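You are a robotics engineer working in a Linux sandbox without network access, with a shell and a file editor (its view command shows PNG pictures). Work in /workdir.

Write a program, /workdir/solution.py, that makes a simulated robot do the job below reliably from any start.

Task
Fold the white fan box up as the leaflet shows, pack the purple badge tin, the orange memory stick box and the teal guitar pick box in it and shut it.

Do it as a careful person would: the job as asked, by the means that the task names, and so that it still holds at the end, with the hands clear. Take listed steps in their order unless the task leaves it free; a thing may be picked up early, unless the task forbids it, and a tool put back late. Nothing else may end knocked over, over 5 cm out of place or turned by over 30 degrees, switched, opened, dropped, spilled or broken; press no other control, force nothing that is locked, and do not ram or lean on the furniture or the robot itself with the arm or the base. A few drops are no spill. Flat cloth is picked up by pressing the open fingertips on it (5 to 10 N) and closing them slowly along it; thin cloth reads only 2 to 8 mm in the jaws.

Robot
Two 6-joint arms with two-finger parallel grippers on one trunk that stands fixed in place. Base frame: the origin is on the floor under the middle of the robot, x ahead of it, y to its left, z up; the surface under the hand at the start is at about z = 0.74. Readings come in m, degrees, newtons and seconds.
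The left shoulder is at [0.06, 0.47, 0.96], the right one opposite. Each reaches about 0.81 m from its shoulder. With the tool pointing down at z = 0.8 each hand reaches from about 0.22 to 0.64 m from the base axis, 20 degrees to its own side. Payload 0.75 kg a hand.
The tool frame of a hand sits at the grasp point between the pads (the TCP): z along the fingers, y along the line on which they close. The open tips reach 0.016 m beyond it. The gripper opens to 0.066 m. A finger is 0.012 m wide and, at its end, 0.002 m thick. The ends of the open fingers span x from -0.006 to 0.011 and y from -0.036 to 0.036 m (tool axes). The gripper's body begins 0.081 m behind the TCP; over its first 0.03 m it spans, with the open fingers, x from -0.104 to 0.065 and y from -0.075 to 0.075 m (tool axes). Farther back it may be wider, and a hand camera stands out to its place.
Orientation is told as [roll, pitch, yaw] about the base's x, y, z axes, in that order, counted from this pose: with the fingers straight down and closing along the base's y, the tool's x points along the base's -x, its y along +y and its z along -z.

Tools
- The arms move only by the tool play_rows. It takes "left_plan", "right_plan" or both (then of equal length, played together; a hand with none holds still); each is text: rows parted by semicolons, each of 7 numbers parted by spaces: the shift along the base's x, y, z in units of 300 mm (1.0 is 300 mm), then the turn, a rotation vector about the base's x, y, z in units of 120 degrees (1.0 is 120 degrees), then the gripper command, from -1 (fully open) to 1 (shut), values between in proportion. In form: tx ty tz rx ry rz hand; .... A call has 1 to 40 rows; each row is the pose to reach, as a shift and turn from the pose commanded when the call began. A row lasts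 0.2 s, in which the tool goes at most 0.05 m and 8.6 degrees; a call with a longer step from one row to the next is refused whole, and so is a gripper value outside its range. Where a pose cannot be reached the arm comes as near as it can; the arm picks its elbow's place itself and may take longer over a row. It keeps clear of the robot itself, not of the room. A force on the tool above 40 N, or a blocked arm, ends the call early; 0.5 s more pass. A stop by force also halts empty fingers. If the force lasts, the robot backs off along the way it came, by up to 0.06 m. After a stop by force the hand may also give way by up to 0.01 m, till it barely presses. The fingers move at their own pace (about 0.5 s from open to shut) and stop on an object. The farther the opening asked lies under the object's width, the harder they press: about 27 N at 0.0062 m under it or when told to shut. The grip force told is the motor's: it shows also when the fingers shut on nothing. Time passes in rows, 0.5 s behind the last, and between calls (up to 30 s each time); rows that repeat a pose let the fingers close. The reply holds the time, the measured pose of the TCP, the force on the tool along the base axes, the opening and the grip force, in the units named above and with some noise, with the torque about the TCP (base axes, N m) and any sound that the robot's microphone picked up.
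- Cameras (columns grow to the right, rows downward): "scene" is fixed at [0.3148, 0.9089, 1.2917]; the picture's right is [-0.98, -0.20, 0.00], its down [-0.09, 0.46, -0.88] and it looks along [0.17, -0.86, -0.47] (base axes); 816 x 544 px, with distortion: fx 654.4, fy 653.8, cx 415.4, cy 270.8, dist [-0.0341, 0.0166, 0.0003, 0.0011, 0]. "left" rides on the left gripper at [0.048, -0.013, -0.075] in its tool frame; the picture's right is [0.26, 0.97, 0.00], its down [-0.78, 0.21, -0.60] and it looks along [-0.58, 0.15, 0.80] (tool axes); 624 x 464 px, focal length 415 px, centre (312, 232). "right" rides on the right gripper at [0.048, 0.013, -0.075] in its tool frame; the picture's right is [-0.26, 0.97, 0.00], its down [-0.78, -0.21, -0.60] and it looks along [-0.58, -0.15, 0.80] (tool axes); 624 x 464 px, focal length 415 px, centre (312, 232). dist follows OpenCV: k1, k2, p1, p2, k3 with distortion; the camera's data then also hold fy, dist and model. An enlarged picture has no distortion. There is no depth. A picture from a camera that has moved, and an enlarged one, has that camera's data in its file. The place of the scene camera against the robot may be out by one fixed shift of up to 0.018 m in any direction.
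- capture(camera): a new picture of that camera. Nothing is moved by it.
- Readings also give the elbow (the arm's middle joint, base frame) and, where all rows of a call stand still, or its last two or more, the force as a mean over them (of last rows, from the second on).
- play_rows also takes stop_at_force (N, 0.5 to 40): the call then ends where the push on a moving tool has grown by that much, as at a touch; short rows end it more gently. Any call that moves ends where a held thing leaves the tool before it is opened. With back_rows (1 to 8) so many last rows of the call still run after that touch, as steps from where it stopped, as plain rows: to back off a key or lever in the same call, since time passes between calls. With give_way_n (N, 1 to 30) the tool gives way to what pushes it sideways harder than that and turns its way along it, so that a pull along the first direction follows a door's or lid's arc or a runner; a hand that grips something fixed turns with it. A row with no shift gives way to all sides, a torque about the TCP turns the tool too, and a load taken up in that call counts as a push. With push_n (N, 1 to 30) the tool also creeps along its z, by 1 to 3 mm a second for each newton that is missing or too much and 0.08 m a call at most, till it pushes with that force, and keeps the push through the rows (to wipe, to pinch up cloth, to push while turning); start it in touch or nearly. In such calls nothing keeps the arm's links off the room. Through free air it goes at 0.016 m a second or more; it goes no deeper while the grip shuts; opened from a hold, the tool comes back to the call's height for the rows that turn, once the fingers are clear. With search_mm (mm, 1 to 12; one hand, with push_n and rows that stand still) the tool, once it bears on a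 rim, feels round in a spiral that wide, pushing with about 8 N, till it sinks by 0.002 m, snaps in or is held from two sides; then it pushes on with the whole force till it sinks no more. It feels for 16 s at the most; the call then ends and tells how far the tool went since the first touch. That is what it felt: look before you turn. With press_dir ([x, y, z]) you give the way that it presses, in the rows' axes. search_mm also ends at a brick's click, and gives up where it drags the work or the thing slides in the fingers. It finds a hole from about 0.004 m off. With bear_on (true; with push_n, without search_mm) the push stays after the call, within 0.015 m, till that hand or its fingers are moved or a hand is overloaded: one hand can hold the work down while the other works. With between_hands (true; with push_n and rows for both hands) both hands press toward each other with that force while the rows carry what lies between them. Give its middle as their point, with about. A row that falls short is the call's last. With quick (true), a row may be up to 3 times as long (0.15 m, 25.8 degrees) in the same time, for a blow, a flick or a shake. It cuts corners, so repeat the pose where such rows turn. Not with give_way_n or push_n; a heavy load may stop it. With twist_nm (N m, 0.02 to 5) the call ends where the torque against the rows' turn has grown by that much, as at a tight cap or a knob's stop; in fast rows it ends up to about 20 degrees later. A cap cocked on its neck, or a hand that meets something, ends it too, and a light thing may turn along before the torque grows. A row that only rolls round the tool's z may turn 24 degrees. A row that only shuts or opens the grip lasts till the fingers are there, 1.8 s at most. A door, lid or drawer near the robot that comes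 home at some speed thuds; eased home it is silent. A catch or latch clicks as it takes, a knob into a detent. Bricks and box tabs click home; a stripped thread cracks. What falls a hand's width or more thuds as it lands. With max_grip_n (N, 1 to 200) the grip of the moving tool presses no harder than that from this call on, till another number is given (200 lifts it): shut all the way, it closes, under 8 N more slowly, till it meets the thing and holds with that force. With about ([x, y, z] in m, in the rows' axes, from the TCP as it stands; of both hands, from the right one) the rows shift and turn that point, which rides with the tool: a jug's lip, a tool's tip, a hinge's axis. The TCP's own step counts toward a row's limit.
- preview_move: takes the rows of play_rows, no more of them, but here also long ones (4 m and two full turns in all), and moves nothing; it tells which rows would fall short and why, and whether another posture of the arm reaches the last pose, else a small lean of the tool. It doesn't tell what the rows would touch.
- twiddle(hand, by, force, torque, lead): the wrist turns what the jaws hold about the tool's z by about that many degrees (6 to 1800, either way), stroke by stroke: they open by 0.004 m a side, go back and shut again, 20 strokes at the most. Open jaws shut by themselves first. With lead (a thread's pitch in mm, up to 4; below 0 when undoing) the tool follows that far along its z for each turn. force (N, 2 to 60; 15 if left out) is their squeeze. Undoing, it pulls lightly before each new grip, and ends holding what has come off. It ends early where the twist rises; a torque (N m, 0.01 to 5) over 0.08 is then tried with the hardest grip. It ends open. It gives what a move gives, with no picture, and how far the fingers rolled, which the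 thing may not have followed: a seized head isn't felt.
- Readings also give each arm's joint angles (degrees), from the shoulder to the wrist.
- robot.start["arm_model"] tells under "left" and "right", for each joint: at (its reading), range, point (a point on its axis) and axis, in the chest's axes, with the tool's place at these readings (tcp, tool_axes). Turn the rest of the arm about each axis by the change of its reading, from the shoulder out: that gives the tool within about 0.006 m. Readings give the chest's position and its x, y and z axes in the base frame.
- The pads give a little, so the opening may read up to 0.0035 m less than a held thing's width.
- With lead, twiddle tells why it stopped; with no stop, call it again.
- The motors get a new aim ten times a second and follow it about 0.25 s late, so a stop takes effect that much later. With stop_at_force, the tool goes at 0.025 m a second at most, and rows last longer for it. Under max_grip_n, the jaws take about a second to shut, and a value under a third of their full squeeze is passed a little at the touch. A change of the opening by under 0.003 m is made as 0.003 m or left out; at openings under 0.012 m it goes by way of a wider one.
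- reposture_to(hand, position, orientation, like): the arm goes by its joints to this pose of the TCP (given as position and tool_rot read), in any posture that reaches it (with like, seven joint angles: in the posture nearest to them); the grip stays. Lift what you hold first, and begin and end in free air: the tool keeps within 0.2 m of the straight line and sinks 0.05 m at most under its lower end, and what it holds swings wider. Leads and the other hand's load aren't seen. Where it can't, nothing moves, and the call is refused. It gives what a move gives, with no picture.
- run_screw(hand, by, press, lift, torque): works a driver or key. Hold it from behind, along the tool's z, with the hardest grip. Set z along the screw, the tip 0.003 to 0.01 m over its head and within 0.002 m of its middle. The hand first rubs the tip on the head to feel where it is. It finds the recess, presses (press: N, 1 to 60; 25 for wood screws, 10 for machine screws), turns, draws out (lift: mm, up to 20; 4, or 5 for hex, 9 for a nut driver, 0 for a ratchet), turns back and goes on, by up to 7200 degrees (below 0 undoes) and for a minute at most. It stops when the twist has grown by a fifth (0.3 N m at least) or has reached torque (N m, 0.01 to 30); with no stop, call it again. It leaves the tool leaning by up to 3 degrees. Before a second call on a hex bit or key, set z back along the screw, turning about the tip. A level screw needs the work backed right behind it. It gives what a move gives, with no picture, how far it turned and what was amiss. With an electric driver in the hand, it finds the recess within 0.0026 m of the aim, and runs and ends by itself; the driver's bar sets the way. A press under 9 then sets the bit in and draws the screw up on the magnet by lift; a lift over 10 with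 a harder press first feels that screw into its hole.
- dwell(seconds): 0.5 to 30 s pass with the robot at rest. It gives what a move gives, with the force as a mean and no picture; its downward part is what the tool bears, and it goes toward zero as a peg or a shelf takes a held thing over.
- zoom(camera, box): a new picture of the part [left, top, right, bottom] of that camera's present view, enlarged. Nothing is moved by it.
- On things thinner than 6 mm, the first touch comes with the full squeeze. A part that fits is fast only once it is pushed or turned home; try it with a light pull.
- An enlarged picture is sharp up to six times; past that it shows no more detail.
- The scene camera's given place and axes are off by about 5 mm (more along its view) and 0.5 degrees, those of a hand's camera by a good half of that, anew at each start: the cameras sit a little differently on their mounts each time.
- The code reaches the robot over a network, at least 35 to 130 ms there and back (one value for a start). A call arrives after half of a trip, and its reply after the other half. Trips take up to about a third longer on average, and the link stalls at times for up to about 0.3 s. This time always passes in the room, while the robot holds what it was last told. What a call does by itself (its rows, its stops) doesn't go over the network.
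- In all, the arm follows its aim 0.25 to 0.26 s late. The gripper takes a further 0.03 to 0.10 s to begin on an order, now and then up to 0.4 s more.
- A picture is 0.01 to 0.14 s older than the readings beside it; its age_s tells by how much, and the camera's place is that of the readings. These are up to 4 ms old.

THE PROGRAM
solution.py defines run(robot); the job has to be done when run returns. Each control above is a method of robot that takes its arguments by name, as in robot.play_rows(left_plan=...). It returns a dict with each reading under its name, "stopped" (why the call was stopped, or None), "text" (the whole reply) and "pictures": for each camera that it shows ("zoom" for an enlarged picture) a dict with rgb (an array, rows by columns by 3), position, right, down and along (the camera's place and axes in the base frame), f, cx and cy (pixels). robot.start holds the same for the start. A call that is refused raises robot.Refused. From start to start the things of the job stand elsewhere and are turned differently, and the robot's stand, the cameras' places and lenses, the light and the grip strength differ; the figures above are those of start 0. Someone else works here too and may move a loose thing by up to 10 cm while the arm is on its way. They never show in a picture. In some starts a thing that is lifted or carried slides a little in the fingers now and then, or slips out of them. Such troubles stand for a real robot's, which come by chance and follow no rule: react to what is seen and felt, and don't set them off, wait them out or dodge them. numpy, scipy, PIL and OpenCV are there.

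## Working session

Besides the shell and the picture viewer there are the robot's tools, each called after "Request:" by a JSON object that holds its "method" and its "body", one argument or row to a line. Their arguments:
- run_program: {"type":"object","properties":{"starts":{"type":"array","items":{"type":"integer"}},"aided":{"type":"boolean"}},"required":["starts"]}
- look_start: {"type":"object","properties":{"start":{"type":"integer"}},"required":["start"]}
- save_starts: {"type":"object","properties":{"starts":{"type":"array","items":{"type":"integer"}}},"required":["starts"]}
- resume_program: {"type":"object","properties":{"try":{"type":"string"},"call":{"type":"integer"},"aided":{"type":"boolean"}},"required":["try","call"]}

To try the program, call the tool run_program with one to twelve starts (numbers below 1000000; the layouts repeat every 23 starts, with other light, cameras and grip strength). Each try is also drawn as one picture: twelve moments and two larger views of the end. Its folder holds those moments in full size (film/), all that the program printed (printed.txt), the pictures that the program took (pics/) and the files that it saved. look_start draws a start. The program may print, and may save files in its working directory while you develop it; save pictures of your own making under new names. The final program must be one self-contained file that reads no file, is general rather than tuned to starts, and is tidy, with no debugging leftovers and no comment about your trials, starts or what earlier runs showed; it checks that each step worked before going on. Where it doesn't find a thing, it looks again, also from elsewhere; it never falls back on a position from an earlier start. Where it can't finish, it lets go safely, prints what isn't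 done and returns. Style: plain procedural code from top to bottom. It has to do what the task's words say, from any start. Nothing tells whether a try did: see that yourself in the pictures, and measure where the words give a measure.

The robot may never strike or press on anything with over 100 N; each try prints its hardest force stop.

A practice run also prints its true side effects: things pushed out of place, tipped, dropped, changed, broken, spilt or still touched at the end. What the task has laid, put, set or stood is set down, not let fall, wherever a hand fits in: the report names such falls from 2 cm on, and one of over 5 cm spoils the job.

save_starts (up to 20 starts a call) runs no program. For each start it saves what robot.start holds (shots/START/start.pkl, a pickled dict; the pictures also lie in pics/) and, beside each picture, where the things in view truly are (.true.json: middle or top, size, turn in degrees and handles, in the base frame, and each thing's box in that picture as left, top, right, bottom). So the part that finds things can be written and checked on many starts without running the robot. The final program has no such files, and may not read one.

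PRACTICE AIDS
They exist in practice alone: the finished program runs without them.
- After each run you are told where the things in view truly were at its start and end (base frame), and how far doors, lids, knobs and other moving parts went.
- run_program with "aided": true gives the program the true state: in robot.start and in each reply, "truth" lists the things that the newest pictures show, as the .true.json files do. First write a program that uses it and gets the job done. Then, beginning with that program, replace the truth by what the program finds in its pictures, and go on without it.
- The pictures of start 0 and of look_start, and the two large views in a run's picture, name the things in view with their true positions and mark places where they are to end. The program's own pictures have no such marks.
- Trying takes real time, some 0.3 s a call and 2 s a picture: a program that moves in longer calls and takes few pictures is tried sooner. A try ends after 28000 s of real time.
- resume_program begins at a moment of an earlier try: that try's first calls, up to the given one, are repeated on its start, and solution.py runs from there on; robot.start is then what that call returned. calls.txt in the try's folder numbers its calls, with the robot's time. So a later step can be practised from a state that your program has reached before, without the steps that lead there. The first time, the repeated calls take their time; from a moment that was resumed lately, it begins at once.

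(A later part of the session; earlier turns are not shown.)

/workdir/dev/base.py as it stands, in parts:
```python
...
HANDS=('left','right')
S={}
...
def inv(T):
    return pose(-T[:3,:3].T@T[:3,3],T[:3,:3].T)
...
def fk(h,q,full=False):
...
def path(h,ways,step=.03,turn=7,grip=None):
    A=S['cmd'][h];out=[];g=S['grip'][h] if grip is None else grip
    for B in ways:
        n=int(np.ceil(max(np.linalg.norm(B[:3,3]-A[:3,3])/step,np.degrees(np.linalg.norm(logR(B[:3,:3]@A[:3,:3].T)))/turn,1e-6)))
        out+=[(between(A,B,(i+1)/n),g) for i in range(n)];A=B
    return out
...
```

Request:
{"method": "run_program", "body": {
  "starts": [19,13]
}}

```text
start 19: the program ran to its end; ended at 104 s after 65 calls; force stops 0; side effects: none; picture: runs/008_start19/film.png
truly, at the start (base frame, m): white fan box middle [0.355, 0.093, 0.741], turned -80.0 degrees; purple badge tin middle [0.318, -0.175, 0.758], turned -101.0 degrees; white fan box inside top [0.357, 0.094, 0.743], turned -80.0 degrees; orange memory stick box middle [0.382, -0.223, 0.757], turned -120.0 degrees; teal guitar pick box middle [0.46, -0.239, 0.757], turned -104.0 degrees; white fan box front wall middle [0.265, 0.078, 0.741], turned to -0.0 degrees (shut 90.0, open 0.0); white fan box left side middle [0.337, 0.201, 0.741], turned to 0.0 degrees (shut 90.0, open 0.0); white fan box back wall middle [0.446, 0.109, 0.741], turned to -0.0 degrees (shut 90.0, open 0.0); white fan box wall top middle [0.239, 0.074, 0.741], turned to -0.0 degrees (shut 90.0, open 0.0); white fan box left front ear middle [0.244, 0.185, 0.741], turned to -0.0 degrees (shut 90.0, open 0.0); white fan box right side middle [0.373, -0.014, 0.741], turned to 0.0 degrees (shut 90.0, open 0.0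); white fan box inner wall middle [0.214, 0.069, 0.741], turned to -0.0 degrees (shut 90.0, open 0.0); white fan box left back ear middle [0.427, 0.216, 0.741], turned to 0.0 degrees (shut 90.0, open 0.0); brown goods board middle [0.386, -0.214, 0.744], turned -113.0 degrees; white fan box right front ear middle [0.28, -0.03, 0.741], turned to -0.0 degrees (shut 90.0, open 0.0); white fan box right back ear middle [0.463, 0.001, 0.741], turned to 0.0 degrees (shut 90.0, open 0.0)
truly, at the end (base frame, m): white fan box middle [0.355, 0.093, 0.741], turned -80.0 degrees; purple badge tin middle [0.318, -0.175, 0.758], turned -101.0 degrees; white fan box inside top [0.357, 0.094, 0.743], turned -80.0 degrees; orange memory stick box middle [0.382, -0.223, 0.757], turned -120.0 degrees; teal guitar pick box middle [0.46, -0.239, 0.757], turned -104.0 degrees; brown goods board middle [0.386, -0.214, 0.744], turned -113.0 degrees; white fan box left side middle [0.337, 0.201, 0.741], turned to 0.0 degrees (shut 90.0, open 0.0); white fan box left front ear middle [0.244, 0.185, 0.741], turned to -0.0 degrees (shut 90.0, open 0.0); white fan box left back ear middle [0.427, 0.216, 0.741], turned to 0.0 degrees (shut 90.0, open 0.0); white fan box left lid wing middle [0.517, 0.221, 0.741], turned to 0.0 degrees (shut 90.0, open 0.0); white fan box front wall middle [0.265, 0.078, 0.741], turned to -0.0 degrees (shut 90.0, open 0.0); white fan box back wall middle [0.446, 0.109, 0.741], turned to -0.0 degrees (shut 90.0, open 0.0); white fan box wall top middle [0.239, 0.074, 0.741], turned to -0.0 degrees (shut 90.0, open 0.0); white fan box inner wall middle [0.214, 0.069, 0.741], turned to -0.0 degrees (shut 90.0, open 0.0); yellow kids t-shirt middle [0.633, -0.386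, 0.772], its own corners (two of the hem, then the upper outer ends) [[0.554, -0.39, 0.741], [0.626, -0.382, 0.741], [0.682, -0.484, 0.741], [0.578, -0.309, 0.741]], the middle of its top edge [0.717, -0.408, 0.745], 20% lying open; white fan box right front ear middle [0.28, -0.03, 0.741], turned to -0.0 degrees (shut 90.0, open 0.0)
truly, parts that move: white fan box front wall turns from 90 (shut) to 0 (open) degrees: -0 at the start, -0 to -0 on the way, -0 at the end; white fan box left side turns from 90 (shut) to 0 (open) degrees: 0 at the start, 0 to 0 on the way, 0 at the end; white fan box back wall turns from 90 (shut) to 0 (open) degrees: -0 at the start, -0 to -0 on the way, -0 at the end; white fan box wall top turns from 90 (shut) to 0 (open) degrees: -0 at the start, -0 to -0 on the way, -0 at the end; white fan box left front ear turns from 90 (shut) to 0 (open) degrees: -0 at the start, -0 to -0 on the way, -0 at the end; white fan box right side turns from 90 (shut) to 0 (open) degrees: 0 at the start, 0 to 0 on the way, 0 at the end; white fan box inner wall turns from 90 (shut) to 0 (open) degrees: -0 at the start, -0 to -0 on the way, -0 at the end; white fan box left back ear turns from 90 (shut) to 0 (open) degrees: 0 at the start, 0 to 0 on the way, 0 at the end

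start 13: the program ran to its end; ended at 100 s after 65 calls; force stops 0; side effects: none; picture: runs/008_start13/film.png
truly, at the start (base frame, m): white fan box middle [0.411, 0.211, 0.741], turned -89.0 degrees; purple badge tin middle [0.391, -0.155, 0.758], turned 15.0 degrees; white fan box inside top [0.413, 0.211, 0.743], turned -89.0 degrees; orange memory stick box middle [0.407, -0.077, 0.757], turned -4.0 degrees; teal guitar pick box middle [0.388, 0.001, 0.757], turned 12.0 degrees; brown goods board middle [0.397, -0.077, 0.744], turned 3.0 degrees; white fan box front wall middle [0.32, 0.209, 0.741], turned to -0.0 degrees (shut 90.0, open 0.0); white fan box right side middle [0.414, 0.102, 0.741], turned to 0.0 degrees (shut 90.0, open 0.0); white fan box wall top middle [0.294, 0.208, 0.741], turned to -0.0 degrees (shut 90.0, open 0.0); white fan box back wall middle [0.503, 0.213, 0.741], turned to -0.0 degrees (shut 90.0, open 0.0); white fan box right front ear middle [0.32, 0.1, 0.741], turned to -0.0 degrees (shut 90.0, open 0.0); white fan box left side middle [0.409, 0.32, 0.741], turned to 0.0 degrees (shut 90.0, open 0.0); white fan box inner wall middle [0.268, 0.207, 0.741], turned to 0.0 degrees (shut 90.0, open 0.0); white fan box right back ear middle [0.505, 0.104, 0.741], turned to 0.0 degrees (shut 90.0, open 0.0); white fan box left front ear middle [0.315, 0.318, 0.741], turned to -0.0 degrees (shut 90.0, open 0.0); white fan box left back ear middle [0.5, 0.322, 0.741], turned to 0.0 degrees (shut 90.0, open 0.0)
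truly, at the end (base frame, m): white fan box middle [0.411, 0.211, 0.741], turned -89.0 degrees; purple badge tin middle [0.391, -0.155, 0.758], turned 15.0 degrees; white fan box inside top [0.413, 0.211, 0.743], turned -89.0 degrees; orange memory stick box middle [0.407, -0.077, 0.757], turned -4.0 degrees; teal guitar pick box middle [0.388, 0.001, 0.757], turned 12.0 degrees; white fan box left front ear middle [0.315, 0.318, 0.741], turned to -0.0 degrees (shut 90.0, open 0.0); white fan box left side middle [0.409, 0.32, 0.741], turned to 0.0 degrees (shut 90.0, open 0.0); white fan box wall top middle [0.294, 0.208, 0.741], turned to -0.0 degrees (shut 90.0, open 0.0); white fan box front wall middle [0.32, 0.209, 0.741], turned to -0.0 degrees (shut 90.0, open 0.0); white fan box inner wall middle [0.268, 0.207, 0.741], turned to 0.0 degrees (shut 90.0, open 0.0); white fan box left back ear middle [0.5, 0.322, 0.741], turned to 0.0 degrees (shut 90.0, open 0.0); white fan box back wall middle [0.503, 0.213, 0.741], turned to -0.0 degrees (shut 90.0, open 0.0); white fan box right front ear middle [0.32, 0.1, 0.741], turned to -0.0 degrees (shut 90.0, open 0.0); white fan box right side middle [0.414, 0.102, 0.741], turned to 0.0 degrees (shut 90.0, open 0.0); brown goods board middle [0.397, -0.077, 0.744], turned 3.0 degrees; white fan box left lid wing middle [0.59, 0.313, 0.741], turned to 0.0 degrees (shut 90.0, open 0.0)
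truly, parts that move: white fan box front wall turns from 90 (shut) to 0 (open) degrees: -0 at the start, -0 to -0 on the way, -0 at the end; white fan box right side turns from 90 (shut) to 0 (open) degrees: 0 at the start, 0 to 0 on the way, 0 at the end; white fan box wall top turns from 90 (shut) to 0 (open) degrees: -0 at the start, -0 to -0 on the way, -0 at the end; white fan box back wall turns from 90 (shut) to 0 (open) degrees: -0 at the start, -0 to -0 on the way, -0 at the end; white fan box right front ear turns from 90 (shut) to 0 (open) degrees: -0 at the start, -0 to -0 on the way, -0 at the end; white fan box left side turns from 90 (shut) to 0 (open) degrees: 0 at the start, 0 to 0 on the way, 0 at the end; white fan box inner wall turns from 90 (shut) to 0 (open) degrees: 0 at the start, 0 to 0 on the way, 0 at the end; white fan box right back ear turns from 90 (shut) to 0 (open) degrees: 0 at the start, 0 to 0 on the way, 0 at the end
```

```bash
cd /workdir; cat > dev/fr.py <<'EOF'
exec(open('/workdir/dev/base.py').read())
def grav(h,q):
    T,J,pt=fk(h,q,True);ax=J[3:].T
    ms=[(1,.8,(pt[1]+pt[2])/2),(2,.6,(pt[2]+pt[4])/2),(4,.9,pt[4]+.08*T[:3,2]),(5,.1,pt[4]+.09*T[:3,2]-.07*T[:3,0])]
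    return np.array([sum(np.cross(c-pt[j],[0,0,-9.81*m])@ax[j] for k,m,c in ms if k>=j) for j in range(6)])
np.set_printoptions(precision=2)
for run in ('008_start19','008_start13'):
    out,S['model']=pickle.load(open(f'/workdir/runs/{run}/fr.pkl','rb'))
    for h in HANDS:
        o=[x for x in out if x[0]==h]
        E=np.array([x[4]-x[6] for x in o]);E2=np.array([x[4]-x[7] for x in o]);s=np.array([np.sign(x[3]) for x in o]);G=np.array([grav(h,x[6]) for x in o]);n=np.array([x[2] for x in o])
        tau=np.array([fk(h,x[7],True)[1].T@np.r_[x[9],x[10]] for x in o])
        print(run,h,'creep',np.abs(E2-E).mean(0))
        for j in range(6):
            X=np.column_stack([s[:,j],s[:,j]*np.abs(G[:,j]),G[:,j],np.ones(len(s)),s[:,j]*3/n]);c=np.linalg.solve(X.T@X+1e-3*np.eye(5),X.T@E[:,j])
            k=np.polyfit(E2[:,j],tau[:,j],1)
            print('  j',j,'w,wg,g,1,speed',c,'res %.2f'%(E[:,j]-X@c).std(),'K Nm/deg',k, 'G',G[:,j].min().round(1),G[:,j].max().round(1))
        if h=='left' and run=='008_start19':
            for a,b,c in zip(E[:18],s,G):print(a,b,c[1:3])
EOF
python3 dev/fr.py; python3 - <<'EOF'
import os,time
for r in ('008_start19','008_start13'):
    print(r,[ (f,time.ctime(os.path.getmtime(f'/workdir/runs/{r}/{f}'))) for f in ('solution.py','printed.txt')])
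EOF
```

```text
008_start19 left creep [0.01 0.04 0.08 0.03 0.04 0.03]
  j 0 w,wg,g,1,speed [ 0.21  0.    0.    0.15 -0.08] res 0.23 K Nm/deg [-0.38  0.08] G 0.0 0.0
  j 1 w,wg,g,1,speed [ 0.26  0.07 -0.26  1.83  0.13] res 0.27 K Nm/deg [-0.95  0.47] G 4.0 7.9
  j 2 w,wg,g,1,speed [ 0.2  -0.   -0.31  0.76  0.25] res 0.33 K Nm/deg [-1.44 -0.52] G 2.7 4.1
  j 3 w,wg,g,1,speed [ 0.23  0.02  1.15 -0.51 -0.07] res 0.29 K Nm/deg [-0.02 -0.  ] G -0.2 0.3
  j 4 w,wg,g,1,speed [ 0.16  0.4   0.82  0.01 -0.08] res 0.33 K Nm/deg [-0.09 -0.17] G -0.5 0.4
  j 5 w,wg,g,1,speed [ 0.13  2.76 -1.64  0.44 -0.04] res 0.34 K Nm/deg [-0.  0.] G -0.0 0.0
[ 0.6   1.24 -0.79 -0.76  0.09  0.94] [ 1  1 -1 -1  1  1] [4.26 3.25]
[-0.1  -0.06  0.31 -0.36 -0.61  0.24] [-1 -1  1  1 -1 -1] [4.11 3.27]
[ 0.5   1.64  0.01 -0.86 -0.61  0.74] [ 1  1  1 -1 -1  1] [4.04 3.07]
[-0.1   0.14 -0.49 -0.26 -0.41  0.14] [-1 -1 -1  1  1 -1] [4.06 3.24]
[-0.    1.54  0.01 -0.56 -0.31  0.64] [-1  1  1 -1 -1  1] [4.05 3.07]
[ 0.5   0.24 -0.59 -0.36 -0.11  0.54] [ 1 -1 -1  1  1 -1] [4.05 3.25]
[ 0.09 -0.83 -1.49 -0.56  0.46  0.43] [-1 -1 -1  1 -1 -1] [7.47 3.78]
[ 0.19  0.47  0.21 -0.36  0.16  0.33] [ 1  1  1 -1  1  1] [7.45 3.62]
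[ 0.29 -1.03 -0.49 -0.66  0.26  0.13] [ 1 -1 -1 -1  1 -1] [7.43 3.72]
[-0.01  0.97 -0.69 -0.06  0.36  0.53] [-1  1  1  1 -1  1] [7.4  3.61]
[-0.01 -0.73  0.01 -0.16  0.56  0.43] [-1 -1  1  1  1  1] [7.21 3.53]
[ 0.49  0.67 -0.99 -0.76  0.06  0.43] [ 1  1 -1 -1 -1 -1] [7.39 3.58]
[-0.   -1.56 -0.44 -0.61  0.51  0.44] [ 1 -1 -1 -1  1  1] [7.84 4.01]
[-0.    0.64 -0.04 -0.61  0.01  0.54] [-1  1  1  1 -1 -1] [7.81 3.92]
[ 0.2   0.64 -0.24 -0.31  0.01  0.94] [ 1  1  1  1 -1  1] [7.82 3.7 ]
[ 0.4  -1.06 -1.14 -1.11  0.91  1.24] [-1 -1 -1 -1  1 -1] [7.85 3.82]
[ 0.3  -1.36 -0.64 -0.61 -0.09  0.84] [ 1 -1 -1  1 -1 -1] [7.88 4.07]
[-0.    0.54 -0.14 -0.81  0.81  0.94] [-1  1  1 -1  1  1] [7.82 3.92]
008_start19 right creep [0.02 0.04 0.06 0.04 0.05 0.02]
  j 0 w,wg,g,1,speed [ 0.21  0.    0.   -0.01 -0.06] res 0.14 K Nm/deg [-0.44  0.02] G 0.0 0.0
  j 1 w,wg,g,1,speed [ 0.09  0.11 -0.26  1.7   0.1 ] res 0.13 K Nm/deg [-0.88  0.35] G 4.1 7.9
  j 2 w,wg,g,1,speed [ 0.88 -0.18 -0.26  0.54 -0.03] res 0.30 K Nm/deg [-1.53 -0.6 ] G 2.7 4.1
  j 3 w,wg,g,1,speed [ 0.25  0.18  0.82  0.17 -0.07] res 0.17 K Nm/deg [-0.16  0.02] G -0.1 0.3
  j 4 w,wg,g,1,speed [ 0.05 -0.01  0.57 -0.04  0.24] res 0.31 K Nm/deg [ 0.28 -0.19] G -0.5 0.4
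  j 5 w,wg,g,1,speed [ 0.11  1.81 -7.71 -0.02  0.  ] res 0.23 K Nm/deg [ 0.02 -0.01] G -0.0 0.0
008_start13 left creep [0.02 0.05 0.06 0.03 0.03 0.03]
  j 0 w,wg,g,1,speed [ 0.18  0.    0.    0.   -0.04] res 0.14 K Nm/deg [-0.46  0.  ] G 0.0 0.0
  j 1 w,wg,g,1,speed [ 0.32  0.06 -0.25  1.86  0.03] res 0.16 K Nm/deg [-0.99  0.59] G 4.0 7.9
  j 2 w,wg,g,1,speed [-0.18  0.15 -0.49  1.18  0.03] res 0.28 K Nm/deg [-1.86 -0.8 ] G 2.7 4.1
  j 3 w,wg,g,1,speed [ 0.18 -0.14  1.04 -0.09  0.03] res 0.20 K Nm/deg [-0.04  0.02] G -0.1 0.3
  j 4 w,wg,g,1,speed [ 0.19  0.27  0.77  0.04 -0.05] res 0.34 K Nm/deg [ 0.27 -0.12] G -0.5 0.4
  j 5 w,wg,g,1,speed [ 0.15  2.34 -6.24  0.07  0.03] res 0.19 K Nm/deg [-0.02  0.01] G -0.0 0.0
008_start13 right creep [0.03 0.04 0.06 0.05 0.04 0.02]
  j 0 w,wg,g,1,speed [ 0.12  0.    0.   -0.    0.09] res 0.14 K Nm/deg [-0.56  0.02] G 0.0 0.0
  j 1 w,wg,g,1,speed [ 0.44  0.04 -0.24  1.74  0.07] res 0.17 K Nm/deg [-1.04  0.54] G 4.0 7.9
  j 2 w,wg,g,1,speed [ 0.3  -0.   -0.48  1.32  0.08] res 0.28 K Nm/deg [-1.72 -0.53] G 2.7 4.1
  j 3 w,wg,g,1,speed [ 0.15  0.03  1.29 -0.16  0.1 ] res 0.21 K Nm/deg [-0.    0.02] G -0.1 0.3
  j 4 w,wg,g,1,speed [ 0.25  0.14  0.84 -0.05 -0.12] res 0.30 K Nm/deg [ 0.02 -0.17] G -0.5 0.4
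  j 5 w,wg,g,1,speed [ 0.06  1.6  -8.19  0.06  0.09] res 0.24 K Nm/deg [ 0. -0.] G -0.0 0.0
008_start19 [('solution.py', 'Mon Dec 28 11:01:34 2026'), ('printed.txt', 'Mon Dec 28 11:01:34 2026')]
008_start13 [('solution.py', 'Mon Dec 28 11:01:34 2026'), ('printed.txt', 'Mon Dec 28 11:01:34 2026')]
```

```bash
cd /workdir; cat > dev/fr2.py <<'EOF'
exec(open('/workdir/dev/fr.py').read().split('for run in')[0])
for run in ('008_start19','008_start13'):
    out,S['model']=pickle.load(open(f'/workdir/runs/{run}/fr.pkl','rb'))
    for h in HANDS:
        o=[x for x in out if x[0]==h]
        E=np.array([x[4]-x[6] for x in o]);s=np.array([np.sign(x[3]) for x in o]);G=np.array([grav(h,x[6]) for x in o]);n=np.array([x[2] for x in o])
        rows=[]
        for i,x in enumerate(o):
            Ji=np.linalg.inv(fk(h,x[6],True)[1])
            rows.append(np.hstack([np.degrees(Ji)*[.001,.001,.001,.01745,.01745,.01745],np.diag(s[i]),np.diag(s[i]*abs(G[i])),np.diag(G[i]),np.diag(s[i]*3/n[i])]))
        X=np.vstack(rows);c=np.linalg.solve(X.T@X+.02*np.eye(30),X.T@E.ravel());res=(E.ravel()-X@c).reshape(-1,6)
        print(run,h);print(c.reshape(5,6),'res',res.std(0))
        if h=='left' and run=='008_start13':
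            for a,b,c2 in zip(E-(X[:,:6]@c[:6]).reshape(-1,6),s,res):print(a,b,c2)
EOF
python3 dev/fr2.py
```

```text
008_start19 left
[[-0.37  0.91 -6.18  0.86  0.39  0.16]
 [ 0.21  0.22  0.22  0.21  0.17  0.12]
 [ 0.    0.07 -0.   -0.1   0.35  0.79]
 [ 0.   -0.11 -0.1   0.41 -0.09 -2.98]
 [-0.07  0.12  0.27 -0.03 -0.1  -0.  ]] res [0.18 0.22 0.23 0.15 0.19 0.36]
008_start19 right
[[-0.4   0.29 -5.   -0.21  0.6  -0.16]
 [ 0.21  0.05  0.88  0.25  0.05  0.13]
 [ 0.    0.11 -0.17  0.1  -0.04  0.54]
 [ 0.   -0.11 -0.08  0.19 -0.24 -4.04]
 [-0.06  0.09 -0.01 -0.06  0.24  0.  ]] res [0.12 0.19 0.26 0.14 0.22 0.29]
008_start13 left
[[-0.26  0.31 -6.29  0.52  0.68  0.18]
 [ 0.19  0.28 -0.13  0.16  0.19  0.16]
 [ 0.    0.07  0.14 -0.23  0.22  0.67]
 [ 0.   -0.11 -0.12  0.   -0.27 -4.05]
 [-0.03  0.02  0.06  0.06 -0.05  0.04]] res [0.11 0.15 0.16 0.15 0.16 0.29]
[ 0.23  0.2  -0.86 -0.08  0.24  0.28] [ 1  1 -1 -1  1  1] [ 0.07  0.08 -0.1   0.13  0.09  0.05]
[-0.3  -0.81  0.03  0.26 -0.34 -0.46] [-1 -1  1  1 -1 -1] [-0.14  0.23  0.03  0.05 -0.17 -0.25]
[ 0.33  0.38 -0.09 -0.27 -0.21  0.27] [ 1  1  1 -1 -1  1] [ 0.15  0.26 -0.06 -0.09 -0.03  0.07]
[-0.3  -0.93 -0.76  0.26  0.18 -0.55] [-1 -1 -1  1  1 -1] [-0.13  0.09 -0.04  0.08  0.01 -0.37]
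[-0.22  0.18  0.11 -0.07 -0.31  0.06] [-1  1  1 -1 -1  1] [-0.04  0.07  0.16  0.09 -0.12 -0.13]
[ 0.1  -0.83 -0.67  0.27 -0.12 -0.46] [ 1 -1 -1  1  1 -1] [-0.08  0.19  0.04  0.1  -0.3  -0.29]
[-0.14 -1.59 -1.25  0.36  0.24 -0.53] [-1 -1 -1  1 -1 -1] [ 0.01  0.05 -0.36  0.14  0.46 -0.29]
[ 0.18 -0.07 -0.08 -0.22  0.14  0.13] [ 1  1  1 -1  1  1] [ 0.02 -0.05 -0.09 -0.01 -0.   -0.07]
[ 0.2  -1.72 -0.66 -0.37  0.15 -0.33] [ 1 -1 -1 -1  1 -1] [ 0.02 -0.1   0.18 -0.19 -0.01 -0.15]
[-0.22  0.03 -0.09 -0.03 -0.16  0.04] [-1  1  1  1 -1  1] [-0.04  0.06 -0.07 -0.21  0.04 -0.15]
[-0.23 -1.48 -0.13  0.41  0.41 -0.4 ] [-1 -1  1  1  1  1] [-0.05  0.09 -0.09  0.23  0.23 -0.57]
[-0.02 -0.18 -0.67  0.17 -0.16 -0.26] [ 1  1 -1 -1 -1 -1] [-0.2  -0.15  0.12  0.34  0.05 -0.09]
[ 0.18 -1.83 -0.95 -0.27  0.49  0.43] [ 1 -1 -1 -1  1  1] [ 0.02 -0.13 -0.   -0.11  0.36  0.22]
[ 0.06 -0.39  0.13 -0.01 -0.04  0.38] [-1  1  1  1 -1 -1] [ 0.22 -0.35  0.11 -0.18  0.25  0.59]
[ 0.08 -0.07  0.06  0.11 -0.37  0.13] [ 1  1  1  1 -1  1] [-0.09 -0.02  0.08 -0.04 -0.07 -0.05]
[-0.23 -1.83 -0.91 -0.03  0.24 -0.1 ] [-1 -1 -1 -1  1 -1] [-0.06 -0.14 -0.04  0.11  0.09  0.08]
[ 0.17 -1.9  -0.76 -0.12 -0.13  0.07] [ 1 -1 -1  1 -1 -1] [-0.01 -0.21  0.16 -0.26  0.24  0.27]
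[-0.14 -0.08 -0.18 -0.31  0.26  0.28] [-1  1  1 -1  1  1] [ 0.05 -0.03 -0.15 -0.18  0.1   0.11]
[ 0.17  0.42 -0.42 -0.03  0.69  0.3 ] [ 1  1  1 -1  1 -1] [ 0.02  0.38 -0.41  0.13  0.31  0.35]
[-0.03 -1.34 -0.75  0.27 -0.06  0.67] [-1 -1 -1  1 -1  1] [ 0.13  0.07 -0.09  0.11  0.06  0.28]
[-0.15  0.09 -0.1  -0.08  0.55  0.75] [-1  1  1 -1  1  1] [ 0.03  0.06 -0.06  0.05  0.14  0.35]
[ 0.17 -1.34 -0.75  0.28 -0.06  0.27] [ 1 -1 -1  1 -1 -1] [-0.01  0.06 -0.12  0.14  0.09  0.32]
[ 0.27 -0.2  -0.45 -0.35  0.33  0.88] [ 1  1 -1 -1  1  1] [ 0.09 -0.21  0.17 -0.24 -0.06  0.51]
[-0.33 -1.43  0.05  0.17 -0.06  0.07] [-1 -1  1  1 -1 -1] [-0.15 -0.03  0.1   0.04  0.1   0.11]
[ 0.02 -1.15 -0.61 -0.38  0.28 -0.03] [-1 -1 -1 -1  1  1] [ 0.17  0.05  0.13 -0.18 -0.04 -0.25]
[ 0.33  0.17 -0.12  0.09  0.07 -0.29] [ 1  1  1  1 -1 -1] [ 0.18  0.08 -0.12 -0.11  0.19 -0.08]
[ 0.25 -1.18  0.29 -0.24 -0.23 -0.18] [ 1 -1  1 -1 -1  1] [ 0.07 -0.02  0.33 -0.07 -0.08 -0.39]
[-0.06  0.05 -0.62 -0.12  0.27 -0.48] [-1  1 -1  1  1 -1] [ 0.11 -0.02  0.07 -0.29 -0.08 -0.3 ]
[ 0.25 -1.05  0.18  0.06 -0.13 -0.23] [ 1 -1  1  1 -1  1] [ 0.07  0.1   0.23 -0.08  0.04 -0.4 ]
[ 0.04  0.25 -0.82 -0.22  0.57 -0.48] [-1  1 -1 -1  1 -1] [ 0.22  0.18 -0.15 -0.07  0.21 -0.31]
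008_start13 right
[[-0.42 -0.8  -6.07 -0.54  0.58 -0.13]
 [ 0.12  0.41  0.3   0.14  0.25  0.07]
 [ 0.    0.04  0.01 -0.05  0.1   0.46]
 [ 0.   -0.1  -0.11  0.34 -0.06 -4.33]
 [ 0.09  0.06  0.1   0.12 -0.12  0.11]] res [0.11 0.17 0.19 0.16 0.17 0.31]
```

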